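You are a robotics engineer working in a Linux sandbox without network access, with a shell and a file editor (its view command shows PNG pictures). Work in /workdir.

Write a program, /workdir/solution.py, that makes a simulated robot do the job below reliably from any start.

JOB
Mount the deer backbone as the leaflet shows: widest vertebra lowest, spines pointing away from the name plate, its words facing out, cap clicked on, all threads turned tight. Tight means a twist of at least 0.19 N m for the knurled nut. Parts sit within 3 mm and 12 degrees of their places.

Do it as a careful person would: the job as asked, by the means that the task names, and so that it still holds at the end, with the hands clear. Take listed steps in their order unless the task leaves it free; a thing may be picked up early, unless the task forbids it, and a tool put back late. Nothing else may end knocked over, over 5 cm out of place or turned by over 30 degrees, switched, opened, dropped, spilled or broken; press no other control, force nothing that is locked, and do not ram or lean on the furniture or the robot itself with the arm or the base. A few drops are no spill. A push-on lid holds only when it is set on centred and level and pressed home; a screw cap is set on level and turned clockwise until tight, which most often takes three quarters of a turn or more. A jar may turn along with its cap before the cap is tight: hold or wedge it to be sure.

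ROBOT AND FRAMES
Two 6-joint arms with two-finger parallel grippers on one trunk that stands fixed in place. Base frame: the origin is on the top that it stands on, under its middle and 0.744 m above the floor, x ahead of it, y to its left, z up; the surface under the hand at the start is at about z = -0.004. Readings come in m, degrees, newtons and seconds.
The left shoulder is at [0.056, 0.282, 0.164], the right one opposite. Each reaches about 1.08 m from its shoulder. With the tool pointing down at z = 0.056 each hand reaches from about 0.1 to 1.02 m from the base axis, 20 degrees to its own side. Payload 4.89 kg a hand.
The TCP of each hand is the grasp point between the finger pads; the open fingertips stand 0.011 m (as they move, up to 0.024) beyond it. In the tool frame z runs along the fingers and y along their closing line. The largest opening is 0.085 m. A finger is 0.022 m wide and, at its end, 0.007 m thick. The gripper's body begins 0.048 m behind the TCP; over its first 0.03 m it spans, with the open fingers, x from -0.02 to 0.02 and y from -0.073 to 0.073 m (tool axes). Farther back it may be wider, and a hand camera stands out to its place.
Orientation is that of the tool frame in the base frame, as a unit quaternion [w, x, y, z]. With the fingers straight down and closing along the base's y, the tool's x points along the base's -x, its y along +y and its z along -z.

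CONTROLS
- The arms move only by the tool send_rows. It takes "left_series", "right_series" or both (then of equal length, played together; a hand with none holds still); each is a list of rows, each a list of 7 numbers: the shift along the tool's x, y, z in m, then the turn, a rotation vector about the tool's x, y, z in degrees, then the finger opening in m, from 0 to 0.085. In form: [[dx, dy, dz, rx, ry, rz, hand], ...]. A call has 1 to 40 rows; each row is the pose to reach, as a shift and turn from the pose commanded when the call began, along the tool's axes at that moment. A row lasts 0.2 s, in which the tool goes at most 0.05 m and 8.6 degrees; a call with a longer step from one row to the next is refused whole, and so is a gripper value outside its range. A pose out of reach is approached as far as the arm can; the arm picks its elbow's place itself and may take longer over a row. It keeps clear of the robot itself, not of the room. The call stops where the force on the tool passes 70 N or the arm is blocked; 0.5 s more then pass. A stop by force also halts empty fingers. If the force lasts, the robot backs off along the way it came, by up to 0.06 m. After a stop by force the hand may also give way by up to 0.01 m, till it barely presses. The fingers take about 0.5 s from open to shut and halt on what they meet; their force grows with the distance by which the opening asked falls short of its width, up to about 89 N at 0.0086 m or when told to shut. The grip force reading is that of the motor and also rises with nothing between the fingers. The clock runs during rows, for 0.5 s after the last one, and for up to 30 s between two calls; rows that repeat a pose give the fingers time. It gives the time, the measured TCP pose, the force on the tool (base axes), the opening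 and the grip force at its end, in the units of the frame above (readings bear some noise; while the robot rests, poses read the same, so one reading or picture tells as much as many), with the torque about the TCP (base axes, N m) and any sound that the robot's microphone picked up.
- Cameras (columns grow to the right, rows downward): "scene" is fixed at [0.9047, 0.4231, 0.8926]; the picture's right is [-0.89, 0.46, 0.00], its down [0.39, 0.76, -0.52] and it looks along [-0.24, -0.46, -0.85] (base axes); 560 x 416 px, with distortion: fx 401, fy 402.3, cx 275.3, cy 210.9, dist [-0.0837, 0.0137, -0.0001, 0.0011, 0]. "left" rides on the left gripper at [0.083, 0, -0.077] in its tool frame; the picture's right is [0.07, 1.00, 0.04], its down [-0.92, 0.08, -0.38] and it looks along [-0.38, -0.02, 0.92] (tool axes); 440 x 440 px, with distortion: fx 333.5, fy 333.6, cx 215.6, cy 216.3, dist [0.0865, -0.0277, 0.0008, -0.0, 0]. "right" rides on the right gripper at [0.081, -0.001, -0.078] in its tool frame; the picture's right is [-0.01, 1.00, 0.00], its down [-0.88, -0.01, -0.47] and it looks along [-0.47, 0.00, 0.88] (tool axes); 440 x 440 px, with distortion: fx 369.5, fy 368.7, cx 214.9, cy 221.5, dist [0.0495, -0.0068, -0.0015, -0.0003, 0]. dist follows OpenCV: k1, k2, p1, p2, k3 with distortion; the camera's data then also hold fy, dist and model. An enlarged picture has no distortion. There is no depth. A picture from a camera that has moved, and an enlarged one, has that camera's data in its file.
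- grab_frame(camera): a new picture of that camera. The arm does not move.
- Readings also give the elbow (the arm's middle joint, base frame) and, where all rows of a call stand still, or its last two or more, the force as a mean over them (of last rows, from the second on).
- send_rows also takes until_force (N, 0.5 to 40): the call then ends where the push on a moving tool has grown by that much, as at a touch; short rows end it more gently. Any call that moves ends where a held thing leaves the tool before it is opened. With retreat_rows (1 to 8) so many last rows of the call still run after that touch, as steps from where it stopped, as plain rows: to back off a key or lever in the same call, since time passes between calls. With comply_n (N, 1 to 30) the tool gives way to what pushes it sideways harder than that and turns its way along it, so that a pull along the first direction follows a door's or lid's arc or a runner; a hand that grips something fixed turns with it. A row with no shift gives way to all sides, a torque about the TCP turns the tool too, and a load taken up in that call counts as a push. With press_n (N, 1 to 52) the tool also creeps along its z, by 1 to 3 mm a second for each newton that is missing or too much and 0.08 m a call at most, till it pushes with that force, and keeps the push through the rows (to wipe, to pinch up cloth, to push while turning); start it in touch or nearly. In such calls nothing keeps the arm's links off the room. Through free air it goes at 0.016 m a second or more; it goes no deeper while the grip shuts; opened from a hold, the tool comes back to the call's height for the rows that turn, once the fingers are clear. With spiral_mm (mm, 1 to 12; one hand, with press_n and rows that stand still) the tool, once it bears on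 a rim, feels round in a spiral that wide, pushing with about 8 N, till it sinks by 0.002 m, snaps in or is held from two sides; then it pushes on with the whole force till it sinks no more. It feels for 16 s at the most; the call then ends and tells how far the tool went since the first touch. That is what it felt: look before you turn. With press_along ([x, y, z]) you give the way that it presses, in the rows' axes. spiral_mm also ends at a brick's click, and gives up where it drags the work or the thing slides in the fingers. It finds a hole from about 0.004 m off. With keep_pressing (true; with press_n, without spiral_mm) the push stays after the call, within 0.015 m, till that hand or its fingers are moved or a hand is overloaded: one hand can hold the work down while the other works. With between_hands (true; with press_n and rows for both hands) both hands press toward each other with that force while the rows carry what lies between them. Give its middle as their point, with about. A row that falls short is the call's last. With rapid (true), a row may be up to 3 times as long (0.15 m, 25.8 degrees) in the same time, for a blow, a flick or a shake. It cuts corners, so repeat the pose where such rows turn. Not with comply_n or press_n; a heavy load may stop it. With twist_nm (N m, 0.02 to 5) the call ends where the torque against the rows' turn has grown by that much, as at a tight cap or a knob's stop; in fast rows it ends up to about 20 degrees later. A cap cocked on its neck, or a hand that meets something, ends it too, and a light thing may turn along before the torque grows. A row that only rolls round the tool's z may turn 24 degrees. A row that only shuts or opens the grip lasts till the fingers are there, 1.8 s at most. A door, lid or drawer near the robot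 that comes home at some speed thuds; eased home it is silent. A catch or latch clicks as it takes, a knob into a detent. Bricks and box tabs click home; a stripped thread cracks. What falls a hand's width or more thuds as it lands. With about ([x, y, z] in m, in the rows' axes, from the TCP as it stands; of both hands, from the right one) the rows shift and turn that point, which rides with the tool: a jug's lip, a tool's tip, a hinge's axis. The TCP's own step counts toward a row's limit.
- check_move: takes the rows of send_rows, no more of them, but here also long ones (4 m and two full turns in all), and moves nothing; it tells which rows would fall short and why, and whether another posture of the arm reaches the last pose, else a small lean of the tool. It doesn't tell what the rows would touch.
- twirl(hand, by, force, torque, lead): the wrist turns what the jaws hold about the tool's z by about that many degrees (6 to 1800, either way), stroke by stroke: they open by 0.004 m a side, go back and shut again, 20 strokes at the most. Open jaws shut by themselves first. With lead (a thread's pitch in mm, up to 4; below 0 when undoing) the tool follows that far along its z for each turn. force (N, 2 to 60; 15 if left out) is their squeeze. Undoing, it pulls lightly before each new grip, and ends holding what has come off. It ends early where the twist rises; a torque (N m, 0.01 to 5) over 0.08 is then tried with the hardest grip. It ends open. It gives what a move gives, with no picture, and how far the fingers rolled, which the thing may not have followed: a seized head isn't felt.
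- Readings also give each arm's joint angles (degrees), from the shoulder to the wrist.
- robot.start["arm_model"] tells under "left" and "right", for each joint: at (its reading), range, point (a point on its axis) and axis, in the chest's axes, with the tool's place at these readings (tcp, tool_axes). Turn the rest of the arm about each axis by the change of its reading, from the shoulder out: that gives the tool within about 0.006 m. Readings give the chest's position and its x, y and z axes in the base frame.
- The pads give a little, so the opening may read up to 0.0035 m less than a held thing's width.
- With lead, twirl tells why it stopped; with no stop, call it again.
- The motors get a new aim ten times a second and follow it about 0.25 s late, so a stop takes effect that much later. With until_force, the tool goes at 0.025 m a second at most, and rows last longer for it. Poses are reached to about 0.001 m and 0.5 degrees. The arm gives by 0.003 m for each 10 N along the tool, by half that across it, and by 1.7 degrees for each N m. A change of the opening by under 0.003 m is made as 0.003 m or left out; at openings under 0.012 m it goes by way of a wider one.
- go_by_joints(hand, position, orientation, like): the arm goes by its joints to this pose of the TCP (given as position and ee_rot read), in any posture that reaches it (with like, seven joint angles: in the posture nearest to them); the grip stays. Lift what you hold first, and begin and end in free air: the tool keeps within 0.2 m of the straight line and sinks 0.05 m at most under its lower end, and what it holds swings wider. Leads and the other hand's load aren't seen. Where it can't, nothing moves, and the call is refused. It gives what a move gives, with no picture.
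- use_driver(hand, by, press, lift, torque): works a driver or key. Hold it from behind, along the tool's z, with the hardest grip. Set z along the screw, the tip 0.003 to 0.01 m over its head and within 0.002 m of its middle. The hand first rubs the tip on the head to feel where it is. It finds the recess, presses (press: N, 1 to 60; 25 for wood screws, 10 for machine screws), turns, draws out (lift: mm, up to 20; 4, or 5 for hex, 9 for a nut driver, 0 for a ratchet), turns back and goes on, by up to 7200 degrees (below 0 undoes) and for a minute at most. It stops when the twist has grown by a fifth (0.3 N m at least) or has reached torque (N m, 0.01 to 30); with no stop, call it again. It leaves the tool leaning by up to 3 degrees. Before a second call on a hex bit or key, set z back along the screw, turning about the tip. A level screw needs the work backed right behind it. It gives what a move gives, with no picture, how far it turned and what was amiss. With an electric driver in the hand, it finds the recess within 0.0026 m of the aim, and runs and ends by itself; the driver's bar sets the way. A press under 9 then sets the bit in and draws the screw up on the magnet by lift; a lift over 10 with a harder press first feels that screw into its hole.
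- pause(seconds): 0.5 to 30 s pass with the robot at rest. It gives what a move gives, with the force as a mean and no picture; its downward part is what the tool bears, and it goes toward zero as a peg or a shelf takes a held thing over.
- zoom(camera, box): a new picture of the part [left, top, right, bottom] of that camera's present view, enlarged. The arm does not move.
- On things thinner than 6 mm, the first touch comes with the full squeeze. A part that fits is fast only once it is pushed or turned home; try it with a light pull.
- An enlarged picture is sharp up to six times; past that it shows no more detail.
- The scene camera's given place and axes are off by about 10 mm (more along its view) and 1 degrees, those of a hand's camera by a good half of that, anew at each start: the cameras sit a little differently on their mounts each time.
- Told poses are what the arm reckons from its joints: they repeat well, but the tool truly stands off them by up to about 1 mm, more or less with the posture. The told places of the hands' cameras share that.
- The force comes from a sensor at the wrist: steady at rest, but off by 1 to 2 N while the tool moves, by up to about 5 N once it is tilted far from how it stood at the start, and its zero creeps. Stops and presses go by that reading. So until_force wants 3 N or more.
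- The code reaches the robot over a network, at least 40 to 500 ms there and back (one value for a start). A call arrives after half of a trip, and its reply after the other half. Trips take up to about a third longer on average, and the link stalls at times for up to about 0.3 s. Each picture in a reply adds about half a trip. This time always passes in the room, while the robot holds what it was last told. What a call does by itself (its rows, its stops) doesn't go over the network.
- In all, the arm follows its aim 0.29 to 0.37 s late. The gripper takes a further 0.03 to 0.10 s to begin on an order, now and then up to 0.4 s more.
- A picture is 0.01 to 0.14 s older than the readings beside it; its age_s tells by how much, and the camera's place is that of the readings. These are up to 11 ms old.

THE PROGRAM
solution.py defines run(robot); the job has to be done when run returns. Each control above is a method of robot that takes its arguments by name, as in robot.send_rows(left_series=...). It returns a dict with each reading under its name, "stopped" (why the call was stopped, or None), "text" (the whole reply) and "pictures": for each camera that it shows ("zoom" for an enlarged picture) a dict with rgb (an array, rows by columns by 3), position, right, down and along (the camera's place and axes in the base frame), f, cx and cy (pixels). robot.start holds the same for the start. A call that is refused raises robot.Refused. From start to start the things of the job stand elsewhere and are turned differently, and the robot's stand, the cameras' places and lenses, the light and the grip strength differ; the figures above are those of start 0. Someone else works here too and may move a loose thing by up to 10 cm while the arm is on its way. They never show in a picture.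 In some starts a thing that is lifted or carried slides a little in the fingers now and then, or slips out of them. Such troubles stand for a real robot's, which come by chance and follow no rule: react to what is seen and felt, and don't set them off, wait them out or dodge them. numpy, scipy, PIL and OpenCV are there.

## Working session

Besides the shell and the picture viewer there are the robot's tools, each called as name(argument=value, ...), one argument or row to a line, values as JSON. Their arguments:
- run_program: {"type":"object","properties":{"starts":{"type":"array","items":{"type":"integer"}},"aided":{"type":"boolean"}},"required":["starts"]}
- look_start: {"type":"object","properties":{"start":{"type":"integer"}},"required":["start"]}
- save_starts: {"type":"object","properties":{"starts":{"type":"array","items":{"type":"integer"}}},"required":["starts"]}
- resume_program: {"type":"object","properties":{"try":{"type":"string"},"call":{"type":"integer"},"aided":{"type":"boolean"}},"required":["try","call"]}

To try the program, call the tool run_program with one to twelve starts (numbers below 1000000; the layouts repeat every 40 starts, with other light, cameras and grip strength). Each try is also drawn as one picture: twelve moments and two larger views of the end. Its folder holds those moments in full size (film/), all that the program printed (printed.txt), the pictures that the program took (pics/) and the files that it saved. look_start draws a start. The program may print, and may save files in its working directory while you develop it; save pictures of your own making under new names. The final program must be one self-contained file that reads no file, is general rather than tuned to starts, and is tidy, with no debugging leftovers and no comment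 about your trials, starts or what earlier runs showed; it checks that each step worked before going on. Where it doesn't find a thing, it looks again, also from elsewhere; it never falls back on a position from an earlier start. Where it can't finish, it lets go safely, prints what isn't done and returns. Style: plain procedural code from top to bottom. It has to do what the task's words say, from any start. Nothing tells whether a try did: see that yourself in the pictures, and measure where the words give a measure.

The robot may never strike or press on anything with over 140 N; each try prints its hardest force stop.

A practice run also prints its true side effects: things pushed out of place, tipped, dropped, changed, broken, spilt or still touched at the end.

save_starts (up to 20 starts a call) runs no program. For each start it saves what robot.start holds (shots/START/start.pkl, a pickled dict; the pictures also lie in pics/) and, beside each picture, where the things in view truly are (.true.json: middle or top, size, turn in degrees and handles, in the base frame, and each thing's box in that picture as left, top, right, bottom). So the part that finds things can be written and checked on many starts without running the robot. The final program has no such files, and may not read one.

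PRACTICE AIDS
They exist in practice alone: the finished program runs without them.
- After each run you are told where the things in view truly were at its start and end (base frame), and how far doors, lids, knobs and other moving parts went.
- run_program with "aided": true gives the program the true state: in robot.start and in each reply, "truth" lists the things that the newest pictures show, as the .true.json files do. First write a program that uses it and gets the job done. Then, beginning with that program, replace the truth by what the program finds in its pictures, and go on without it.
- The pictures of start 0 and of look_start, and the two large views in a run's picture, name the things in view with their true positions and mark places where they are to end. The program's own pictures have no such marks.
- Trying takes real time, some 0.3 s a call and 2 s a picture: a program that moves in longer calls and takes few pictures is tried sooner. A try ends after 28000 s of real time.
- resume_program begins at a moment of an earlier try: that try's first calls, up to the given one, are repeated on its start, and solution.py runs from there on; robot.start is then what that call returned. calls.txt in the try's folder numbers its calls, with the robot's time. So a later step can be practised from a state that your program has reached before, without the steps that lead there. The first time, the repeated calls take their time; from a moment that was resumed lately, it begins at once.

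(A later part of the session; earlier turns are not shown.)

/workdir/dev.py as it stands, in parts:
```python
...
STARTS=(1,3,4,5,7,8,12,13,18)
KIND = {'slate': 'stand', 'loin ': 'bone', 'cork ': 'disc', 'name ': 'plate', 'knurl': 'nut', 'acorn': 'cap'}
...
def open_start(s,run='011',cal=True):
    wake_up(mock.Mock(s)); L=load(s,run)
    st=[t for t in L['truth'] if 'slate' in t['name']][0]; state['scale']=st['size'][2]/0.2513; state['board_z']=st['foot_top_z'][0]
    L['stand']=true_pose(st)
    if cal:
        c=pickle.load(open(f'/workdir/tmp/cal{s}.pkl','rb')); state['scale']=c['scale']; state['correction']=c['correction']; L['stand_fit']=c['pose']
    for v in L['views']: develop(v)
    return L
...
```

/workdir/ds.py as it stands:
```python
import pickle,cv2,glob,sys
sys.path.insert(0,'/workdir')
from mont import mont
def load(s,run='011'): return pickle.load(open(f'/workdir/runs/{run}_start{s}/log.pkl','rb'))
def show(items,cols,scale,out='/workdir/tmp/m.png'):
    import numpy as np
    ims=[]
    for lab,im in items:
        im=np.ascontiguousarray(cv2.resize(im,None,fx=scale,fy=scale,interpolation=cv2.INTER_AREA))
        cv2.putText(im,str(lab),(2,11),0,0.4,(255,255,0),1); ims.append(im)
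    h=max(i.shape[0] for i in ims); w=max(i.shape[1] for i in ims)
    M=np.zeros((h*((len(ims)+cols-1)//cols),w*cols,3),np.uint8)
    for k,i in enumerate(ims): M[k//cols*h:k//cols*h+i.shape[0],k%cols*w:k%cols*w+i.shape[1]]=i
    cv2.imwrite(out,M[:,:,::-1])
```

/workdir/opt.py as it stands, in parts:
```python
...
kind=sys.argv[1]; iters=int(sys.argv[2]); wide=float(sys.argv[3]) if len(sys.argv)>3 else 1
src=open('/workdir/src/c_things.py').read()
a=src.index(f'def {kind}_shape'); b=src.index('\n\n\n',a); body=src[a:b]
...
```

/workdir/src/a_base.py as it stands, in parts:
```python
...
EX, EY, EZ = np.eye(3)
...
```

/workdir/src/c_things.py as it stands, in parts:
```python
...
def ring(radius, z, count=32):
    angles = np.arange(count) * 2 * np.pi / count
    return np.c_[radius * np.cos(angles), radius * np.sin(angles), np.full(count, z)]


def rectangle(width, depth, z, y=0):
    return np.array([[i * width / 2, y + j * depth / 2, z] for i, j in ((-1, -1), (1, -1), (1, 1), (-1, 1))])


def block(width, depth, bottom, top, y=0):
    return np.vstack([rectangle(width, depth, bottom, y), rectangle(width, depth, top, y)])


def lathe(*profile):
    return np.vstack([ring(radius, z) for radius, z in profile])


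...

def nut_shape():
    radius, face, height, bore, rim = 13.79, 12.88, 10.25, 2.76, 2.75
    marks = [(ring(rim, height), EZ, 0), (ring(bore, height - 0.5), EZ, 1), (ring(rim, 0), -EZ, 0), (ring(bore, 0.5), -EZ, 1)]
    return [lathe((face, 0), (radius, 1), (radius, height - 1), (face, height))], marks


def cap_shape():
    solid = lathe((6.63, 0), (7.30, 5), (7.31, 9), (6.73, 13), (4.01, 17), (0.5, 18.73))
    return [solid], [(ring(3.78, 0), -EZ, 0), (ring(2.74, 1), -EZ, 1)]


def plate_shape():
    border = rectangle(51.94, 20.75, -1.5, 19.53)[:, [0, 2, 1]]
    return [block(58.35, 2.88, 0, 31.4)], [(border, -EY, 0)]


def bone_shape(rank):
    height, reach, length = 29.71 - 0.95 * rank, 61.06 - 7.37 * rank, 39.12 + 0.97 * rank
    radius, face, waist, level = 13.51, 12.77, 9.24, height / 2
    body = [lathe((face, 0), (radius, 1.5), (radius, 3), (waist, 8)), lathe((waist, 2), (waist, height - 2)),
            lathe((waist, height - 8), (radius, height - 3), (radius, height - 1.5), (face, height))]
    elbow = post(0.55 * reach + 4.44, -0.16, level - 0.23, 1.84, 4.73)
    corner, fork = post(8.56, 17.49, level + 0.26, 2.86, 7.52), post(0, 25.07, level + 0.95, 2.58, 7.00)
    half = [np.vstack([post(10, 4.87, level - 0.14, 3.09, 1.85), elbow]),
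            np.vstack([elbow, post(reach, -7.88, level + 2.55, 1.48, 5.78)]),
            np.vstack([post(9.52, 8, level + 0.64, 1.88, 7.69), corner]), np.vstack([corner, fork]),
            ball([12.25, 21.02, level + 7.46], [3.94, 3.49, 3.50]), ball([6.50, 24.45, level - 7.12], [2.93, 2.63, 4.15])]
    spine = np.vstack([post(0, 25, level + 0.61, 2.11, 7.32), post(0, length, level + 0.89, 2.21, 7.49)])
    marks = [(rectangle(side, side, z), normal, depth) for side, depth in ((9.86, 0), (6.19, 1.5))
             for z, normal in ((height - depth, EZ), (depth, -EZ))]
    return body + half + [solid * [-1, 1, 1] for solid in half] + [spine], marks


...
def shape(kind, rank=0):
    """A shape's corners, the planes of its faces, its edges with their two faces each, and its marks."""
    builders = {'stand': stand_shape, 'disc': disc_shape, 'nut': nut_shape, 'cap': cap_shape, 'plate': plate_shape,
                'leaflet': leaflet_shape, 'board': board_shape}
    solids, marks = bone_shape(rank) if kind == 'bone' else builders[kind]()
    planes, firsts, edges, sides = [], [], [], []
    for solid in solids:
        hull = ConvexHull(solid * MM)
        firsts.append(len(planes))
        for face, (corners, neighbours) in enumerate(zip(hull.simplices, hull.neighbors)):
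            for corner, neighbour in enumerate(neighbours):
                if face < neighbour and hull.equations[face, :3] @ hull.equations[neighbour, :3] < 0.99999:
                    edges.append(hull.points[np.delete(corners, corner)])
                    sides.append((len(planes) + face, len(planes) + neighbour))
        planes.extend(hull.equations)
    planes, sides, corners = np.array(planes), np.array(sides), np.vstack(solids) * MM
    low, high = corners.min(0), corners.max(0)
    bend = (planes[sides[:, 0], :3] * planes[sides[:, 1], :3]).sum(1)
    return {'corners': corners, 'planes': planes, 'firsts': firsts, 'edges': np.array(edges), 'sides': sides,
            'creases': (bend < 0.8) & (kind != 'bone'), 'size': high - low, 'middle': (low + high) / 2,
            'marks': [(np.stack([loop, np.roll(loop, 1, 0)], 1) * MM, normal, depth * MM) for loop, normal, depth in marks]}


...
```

View /workdir/tmp/m.png

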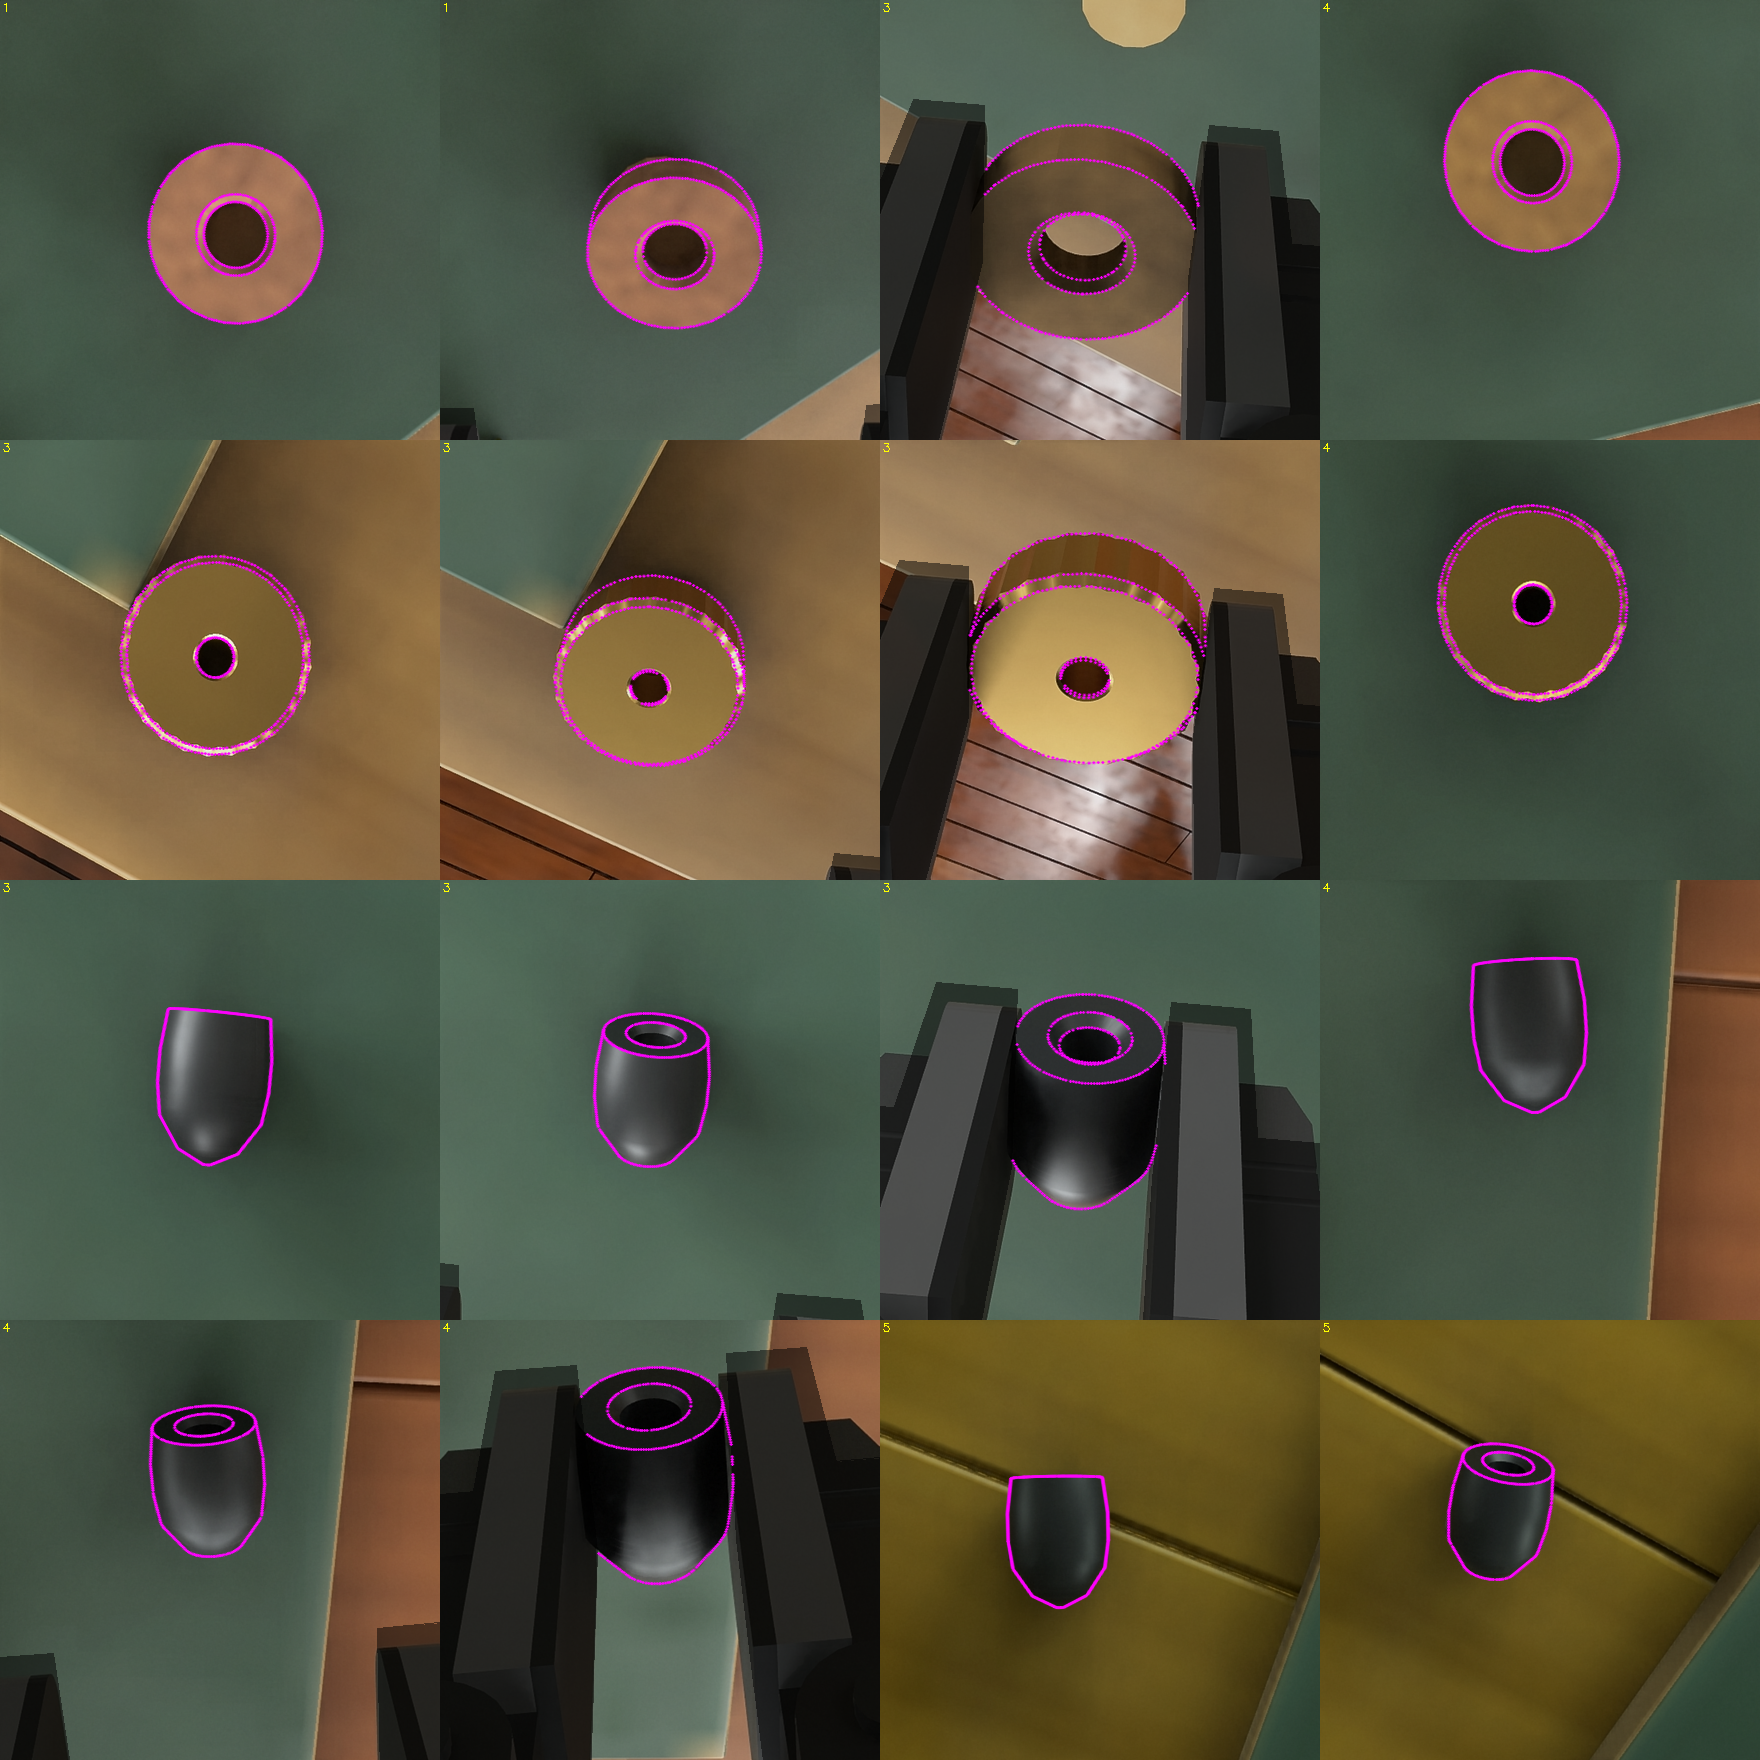

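View /workdir/tmp/m_plate.png

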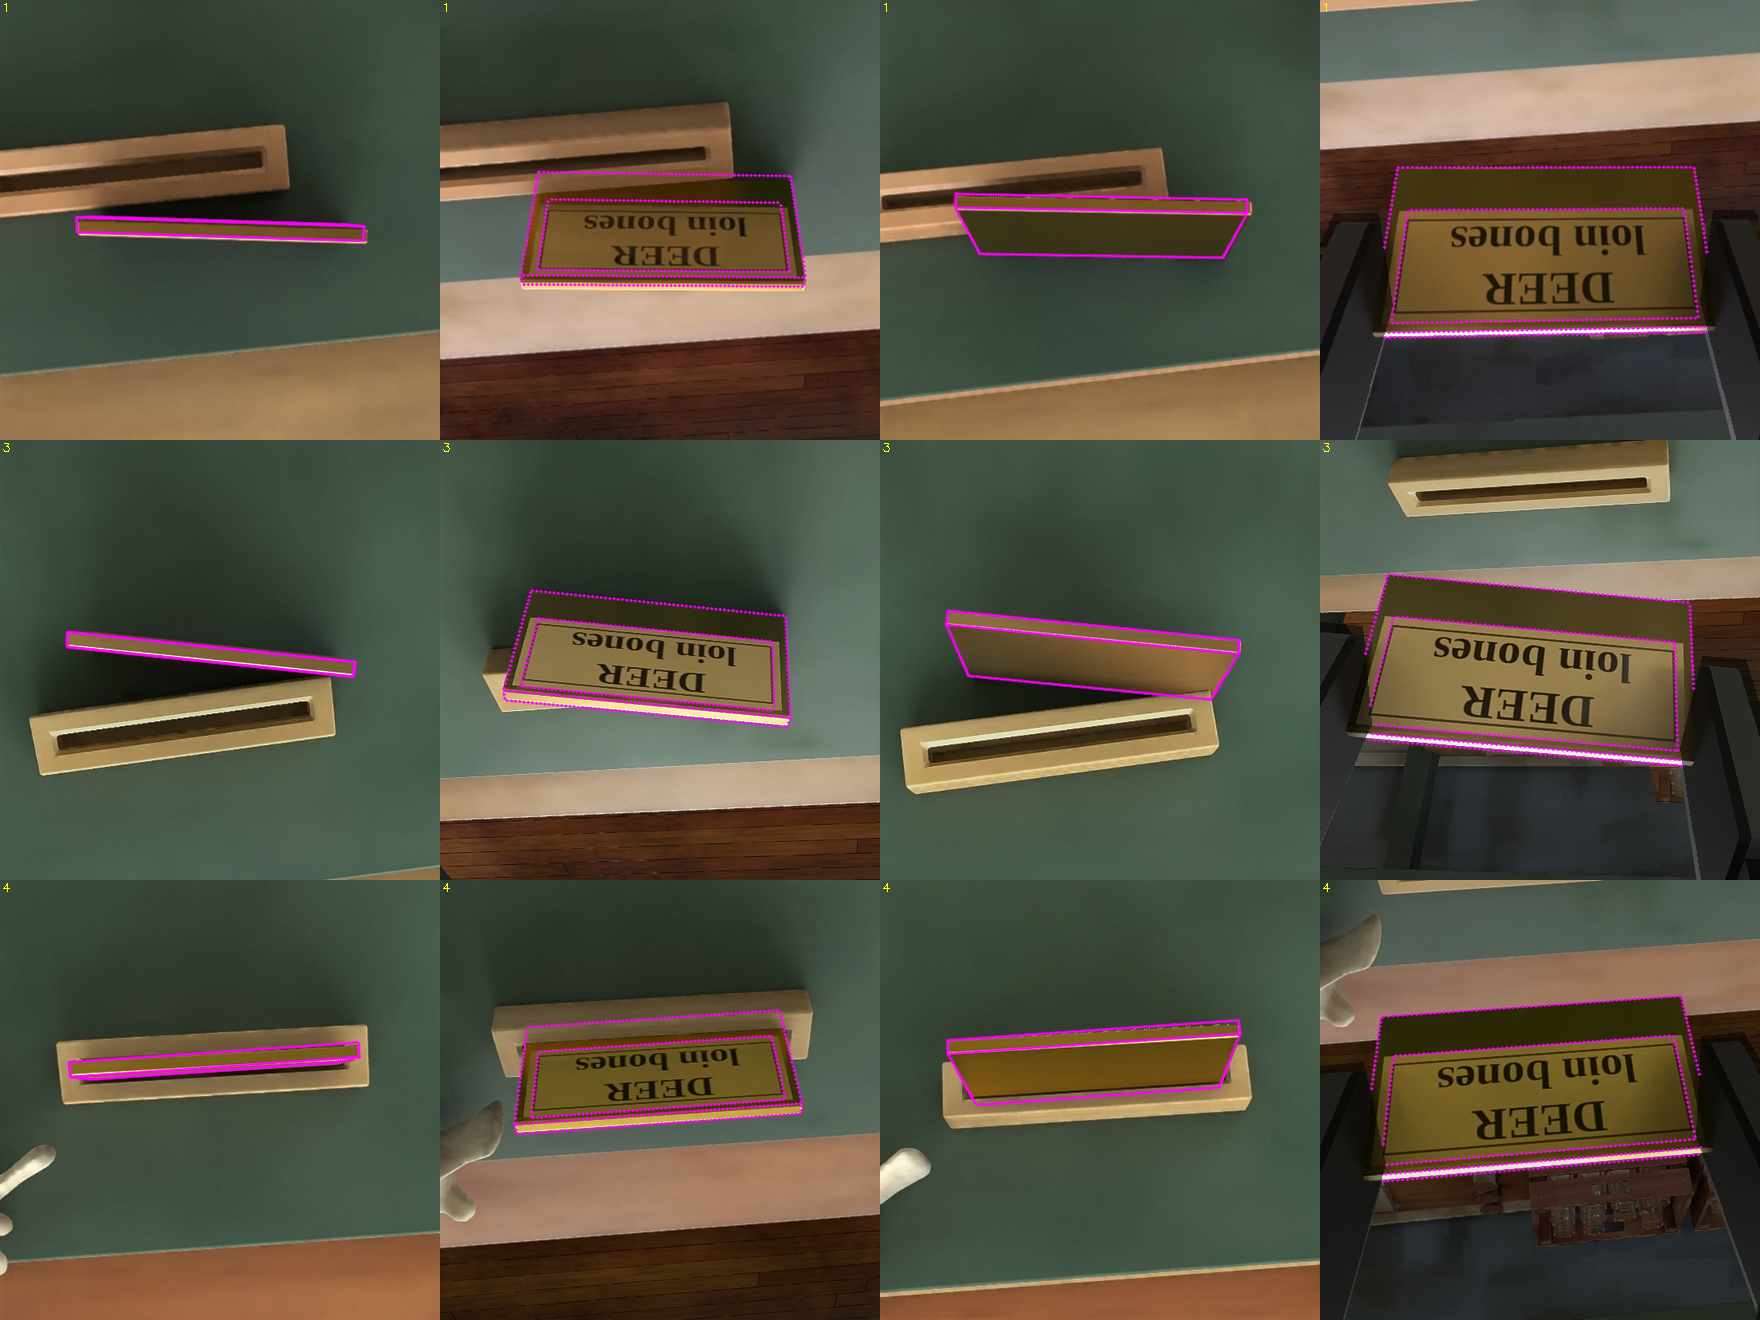

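```bash
cd /workdir && ls runs/013_start0 runs/013_start0/pics | head -40; python - <<'E'
import json,glob
for s in list(range(17))+[18,19]:
    T=json.load(open(f'/workdir/shots/{s}/pics/000_scene.true.json'))['things']
    print(s,[(t['name'][:5],t['tilt']) for t in T if t['tilt']>2], [t['name'] for t in T if t['name'][:5] not in('slate','loin ','cork ','name ','knurl','acorn')], len(T))
E
cat exp/e9.py exp/e4.py
```

```text
runs/013_start0:
calls.txt
film
film.png
pics
printed.txt
solution.py

runs/013_start0/pics:
236_left.json
236_left.png
237_right.json
237_right.png
238_scene.json
238_scene.png
246_scene.json
246_scene.png
252_scene.json
252_scene.png
270_scene.json
270_scene.png
274_scene.json
274_scene.png
280_zoom.json
280_zoom.png
281_scene.json
281_scene.png
284_zoom.json
284_zoom.png
286_scene.json
286_scene.png
287_zoom.json
287_zoom.png
292_zoom.json
292_zoom.png
316_zoom.json
316_zoom.png
317_scene.json
317_scene.png
0 [('acorn', 87)] ['backbone project board'] 16
1 [('knurl', 16), ('acorn', 90)] ['backbone project board'] 16
2 [('acorn', 90)] ['backbone project board'] 16
3 [('acorn', 90)] ['backbone project board'] 16
4 [('loin ', 10), ('acorn', 90)] ['backbone project board'] 16
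5 [('acorn', 90)] ['backbone project board'] 16
6 [('acorn', 87)] ['backbone project board'] 16
7 [('acorn', 90)] ['backbone leaflet'] 16
8 [('acorn', 90)] ['backbone project board'] 16
9 [('knurl', 16), ('acorn', 87)] [] 15
10 [('acorn', 90)] ['backbone project board'] 16
11 [('loin ', 10), ('acorn', 90)] ['backbone project board'] 16
12 [('acorn', 90)] ['backbone leaflet'] 16
13 [('loin ', 10), ('acorn', 90)] ['backbone project board'] 16
14 [('acorn', 90)] ['backbone project board'] 16
15 [('acorn', 87)] ['backbone project board'] 16
16 [('acorn', 87)] ['backbone project board'] 16
18 [('knurl', 54), ('acorn', 90)] ['backbone leaflet'] 16
19 [('acorn', 87)] ['backbone project board'] 16
def roll(h, deg, **kw):
    n = int(np.ceil(abs(deg) / 24))
    r = call('send_rows', **{h + '_series': [[0, 0, 0, 0, 0, deg * k / n, state['gap'][h]] for k in list(range(1, n + 1)) + [n, n]]}, **kw)
    state['aim'][h] = state['aim'][h] @ turn(EZ, deg); return r
def tr(*names):
    T = call('grab_frame', camera='scene')['truth']
    print('   TRUTH', [(t['name'][:5], t['centre'], t['yaw'], t['tilt']) for n in names for t in T if n in t['name']]); return T
def run(robot):
    if 'arm_model' not in robot.start: robot.start['arm_model'] = {h: {'point': [[0.06, 0.42 * SIDE[h], 0]]} for h in HANDS}
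    robot.start['pictures'] = {}
    wake_up(robot); h = 'left'; T = tr('nut', 'stand')
    set_gap(h, 0.02)
    r = slide(h, state['aim'][h] @ shift(z=0.005), 0.002); print('press', force(h))
    out = []
    for i in range(26):
        r = roll(h, 8); out.append((8 * i + 8, r[h + '_ft_torque'][2], r[h + '_wrist_force'][2]))
        if abs(out[-1][1]) > 0.62 or r.get('heard'): break
        if i in (4, 9): tr('nut', 'stand')
    print(out); tr('nut', 'stand')
    slide(h, state['aim'][h] @ shift(z=-0.005), 0.002); set_gap(h, 0.04); slide(h, shift(z=0.07) @ state['aim'][h])
    T = tr('nut', 'stand'); P = true_world(T); state['clouds'] = {}
    cap = P['cap']; tip = carry(P['stand']['pose'], [0, 0, ROD_TOP * state['scale']])
    G = hand_down([0, 0, 0.0095], -90, -50) @ shift(z=0.003 - fingertip(0.015))
    A = cap['pose'] @ G; lift = state['board_z'] + 0.0015 - carry(A, box_corners(hand_boxes(0.015)))[:, 2].min(); print('lift', lift, A[:3, 2])
    A = shift(z=lift) @ A; G = inverse(cap['pose']) @ A
    state['gap'][h] = 0.028; slide(h, shift(z=0.3) @ A); slide(h, shift(z=0.03) @ A); slide(h, A, 0.005, until_force=5); set_gap(h, 0.008); slide(h, shift(z=0.3) @ A)
    take(h, carry(tool(h), [0, 0, 0.02]), 0.025); tr('cap')
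    goals = [upright(tip, a) @ G for a in range(0, 360, 15)]; goals = [g for g in goals if arm_links(h, g) is not None]
    B = min(goals, key=lambda g: abs(wrist_roll(h, g)))
    slide(h, shift(z=0.04) @ B); slide(h, shift(z=0.004) @ B, 0.01); take(h, tip, 0.025); f0 = force(h)
    r = slide(h, shift(z=-0.014) @ B, 0.001, until_force=4); print(tool(h)[:3, 3] - B[:3, 3], force(h) - f0); tr('cap', 'stand'); take(h, tip, 0.025)
    set_gap(h, 0.03); slide(h, shift(z=0.04) @ B); state['gap'][h] = 0
    C = rolled_pose(h, tip + (fingertip(0) + 0.02) * EZ, -EZ, 0); slide(h, shift(z=0.02) @ C); slide(h, C, 0.01); take(h, tip, 0.025); f0 = force(h)
    slide(h, shift(z=-0.02) @ C, 0.002, until_force=4); print('touch', tool(h)[2, 3] - fingertip(0) - tip[2], force(h) - f0, state['read'][h + '_finger_gap'])
    for i in range(20):
        r = slide(h, shift(z=-0.0012) @ state['aim'][h]); print(round(1000 * (tool(h)[2, 3] - fingertip(0) - tip[2]), 1), force(h) - f0, end='; ')
        if force(h)[2] > 56: break
    slide(h, C, 0.01); take(h, tip, 0.025); tr('cap', 'nut', 'stand')
def roll(h, deg, rate=24, **kw):
    n = int(np.ceil(abs(deg) / rate)); dz = kw.pop('dz', 0)
    rows = [[0, 0, dz * k / n, 0, 0, deg * k / n, S['grip'][h]] for k in range(1, n + 1)]
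    r = note(S['robot'].send_rows(**{h + '_series': rows}, **kw))
    p, R = S['cmd'][h]
    if r['stopped']:
        R1 = pose(h)[1]; a = np.degrees(np.arctan2(R[:, 1] @ R1[:, 0], R[:, 0] @ R1[:, 0])); a = (a + 5) % 360 - 5
        dz *= a / deg; deg = a
    S['cmd'][h] = (p + R[:, 2] * dz, R @ Rz(deg))
    print(f"roll {deg:.1f} t={r['t']} p={pose(h)[0]} j={r[h+'_joint angles'][-1]} F={r[h+'_wrist_force']} T={r[h+'_ft_torque']} gap={r[h+'_finger_gap']} gf={r[h+'_grip_force']}", r['stopped'], r.get('heard'))
    return r
def tr(*names):
    T = truth()
    print('   TRUTH', [(t['name'][:5], t['centre'], t['yaw'], t['tilt'], t['foot_top_z']) for n in names for t in things(n, T)])
def run(robot):
    init(robot); S['scene'] = snap('scene'); T = S['scene']['truth']; S['mute'] = 'right'
    st = things('stand', T)[0]; z0 = st['foot_top_z'][0]; top = at(st['centre'], st['foot_top_z'][1])
    h = 'left'
    c = np.array(things('nut', T)[0]['centre'])
    go(h, at(c, 0.33), 180, g=0.045)
    move(h, at(c, z0 + 0.027))
    move(h, g=0.023, hold=1)
    move(h, at(c, 0.33))
    move(h, at(top, 0.33))
    move(h, top + up(0.032))
    move(h, top + up(0.0), until_force=6)
    for i in range(12):
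        j = S[h + '_joint angles'][-1]
        r = roll(h, j + 165, twist_nm=0.12, dz=(j + 165) / 360 * 0.0009)
        if r['stopped']: break
        move(h, g=0.036)
        roll(h, -330)
        move(h, g=0.023)
    tr('nut', 'stand')
    move(h, g=0.036)
    roll(h, S[h + '_joint angles'][-1] - 100)
    move(h, g=0.021)
    for i in range(25):
        r = roll(h, 2)
        if abs(r[h + '_ft_torque'][2]) > 0.33: break
    tr('nut', 'stand')
    move(h, g=0.04); scene_zoom(top, 0.04)
    move(h, at(top, 0.33))
    c = np.array(things('cap', T)[0]['centre']); a = unit(258)
    p = c + a * 0.001
    go(h, at(p, 0.33), 78, g=0.03)
    move(h, at(p, z0 + 0.035), g=0.022)
    move(h, at(p, z0 + 0.015), until_force=4, v=0.002)
    move(h, pose(h)[0] + up(0.0015))
    gz = pose(h)[0][2] - z0 - 0.0075
    move(h, g=0.008, hold=1); snap(h)
    move(h, at(p, 0.33))
    st = truth('stand')[0]; top = at(st['centre'], st['foot_top_z'][1])
    move(h, [0.55, 0.15, 0.33], down(144, -45))
    R = down(144, -90)
    p = top - R[:, 2] * gz
    move(h, at(p, 0.33), R)
    move(h, p + up(0.016)); snap(h); scene_zoom(top, 0.04); tr('cap', 'stand')
    move(h, p + up(-0.01), until_force=4, v=0.001); snap(h); scene_zoom(top, 0.04); tr('cap', 'stand')
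    for i in range(14):
        r = move(h, S['cmd'][h][0] - up(0.001))
        if r.get('heard') or r[h + '_wrist_force'][2] > 50: break
    tr('cap', 'stand')
    move(h, pose(h)[0])
    move(h, g=0.035); snap(h); scene_zoom(top, 0.04)
    move(h, at(p, 0.33))
    move(h, [0.55, 0.15, 0.33], down(180, -25))
    tr('cap', 'stand', 'nut')
    t = things('plate', T)[0]; R = down(t['yaw'] - 90, -25)
    p = at(t['centre'], z0 + 0.024) - R[:, 2] * 0.013
    move(h, p + up(0.06), R, g=0.07)
    move(h, p, until_force=5); 
    move(h, g=0.054, hold=1); snap(h); scene_zoom(p, 0.06)
    move(h, p + up(0.08))
    st = truth('stand')[0]; R = down(st['yaw'] - 90, -25); u = unit(st['yaw'] - 90)
    p = at(st['centre'], z0 + 0.024 + 0.02) - R[:, 2] * 0.013 + u * 0.042
    move(h, p + u * 0.05 + up(0.05), R)
    move(h, p + up(0.02)); snap(h); tr('plate')
    move(h, p - up(0.01), until_force=4, v=0.002); snap(h); scene_zoom(p, 0.06); tr('plate')
    for i in range(8):
        r = move(h, S['cmd'][h][0] - up(0.001))
        if r.get('heard') or r[h + '_wrist_force'][2] > 20: break
    tr('plate')
    move(h, pose(h)[0])
    move(h, g=0.072)
    move(h, p + u * 0.06 + up(0.06)); snap(h)
    move(h, [0.55, 0.25, 0.33], down(180))
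    tr('plate', 'stand', 'cap', 'nut'); scene_zoom(top - up(0.12), 0.14); scene_zoom(top, 0.04)
```

```bash
cd /workdir && cat > tmp/v1.py <<'E'
exec(open('/workdir/dev.py').read())
it=[(n,cv2.imread(f'runs/013_start0/pics/{n}_zoom.png')[:,:,::-1]) for n in (284,292)]
for s in (1,18):
    L=open_start(s)
    it+=[(f"{s} {v['name']} {v['tag']}",v['rgb']) for v in L['views'] if v['name']=='nut' and v['tag'] in('hover',)]
show(it,4,0.8)
E
python tmp/v1.py
```

```text
(no output)
```

View /workdir/tmp/m.png

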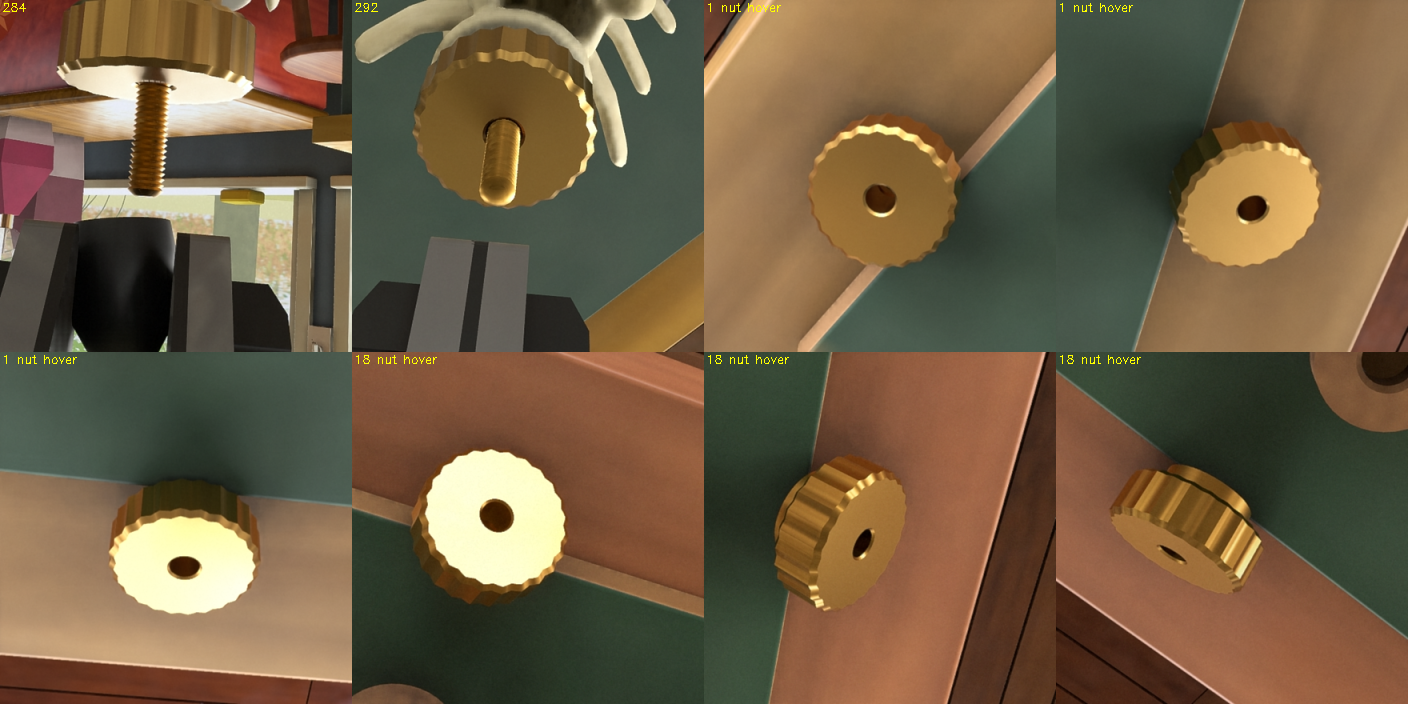

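```bash
cd /workdir && python - <<'E'
s=open('src/c_things.py').read()
a=s.index('def nut_shape'); b=s.index('def cap_shape')
s=s[:a]+'''def nut_shape():
    radius, face, boss, height, bore, rim = 13.79, 12.88, 3.40, 13.70, 2.72, 3.20
    wheel = lathe((face, boss), (radius, boss + 1), (radius, height - 1), (face, height))
    marks = [(ring(rim, height), EZ, 0), (ring(bore, height - 0.5), EZ, 1), (ring(rim, 0), -EZ, 0)]
    return [wheel, lathe((8.5, 0), (8.5, boss))], marks


'''+s[b:]
a=s.index('def plate_shape'); b=s.index('def bone_shape')
s=s[:a]+'''def plate_shape():
    border = rectangle(51.94, 19.40, -1.5, 20.10)[:, [0, 2, 1]]
    return [block(58.6, 2.9, 0, 31.4)], [(border, -EY, 0)]


def holder_shape():
    return [block(69, 14, 0, 9)], [(rectangle(62, 5.5, 9), EZ, 0)]


'''+s[b:]
s=s.replace("'leaflet': leaflet_shape,","'holder': holder_shape, 'leaflet': leaflet_shape,")
open('src/c_things.py','w').write(s)
E
export OMP_NUM_THREADS=1 OPENBLAS_NUM_THREADS=1; python opt.py nut 4 0.4
cat > tmp/v1.py <<'E'
exec(open('/workdir/dev.py').read())
it=[]
for s in STARTS:
    L=open_start(s)
    it+=[(f"{s} {v['hand']} {v['told'][:3,3].round(2)}",v['rgb']) for v in L['views'] if v['tag'] in('over',)]
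show(it,6,0.7)
E
python tmp/v1.py
```

```text
12 groups 6 literals
0 0.4 0.582 0.17
3 0.25 0.624 0.04
def nut_shape():
    radius, face, boss, height, bore, rim = 13.79, 12.88, 3.71, 13.63, 2.77, 3.05
    wheel = lathe((face, boss), (radius, boss + 1), (radius, height - 1), (face, height))
    marks = [(ring(rim, height), EZ, 0), (ring(bore, height - 0.5), EZ, 1), (ring(rim, 0), -EZ, 0)]
    return [wheel, lathe((8.5, 0), (8.5, boss))], marks
sd [0.02 0.02 0.33 0.31 0.03 0.03]
pose err mean [-0.03  0.15  0.01 -0.03  0.04 -0.01] sd [0.24 0.2  0.78 0.12 0.05 0.05]
```

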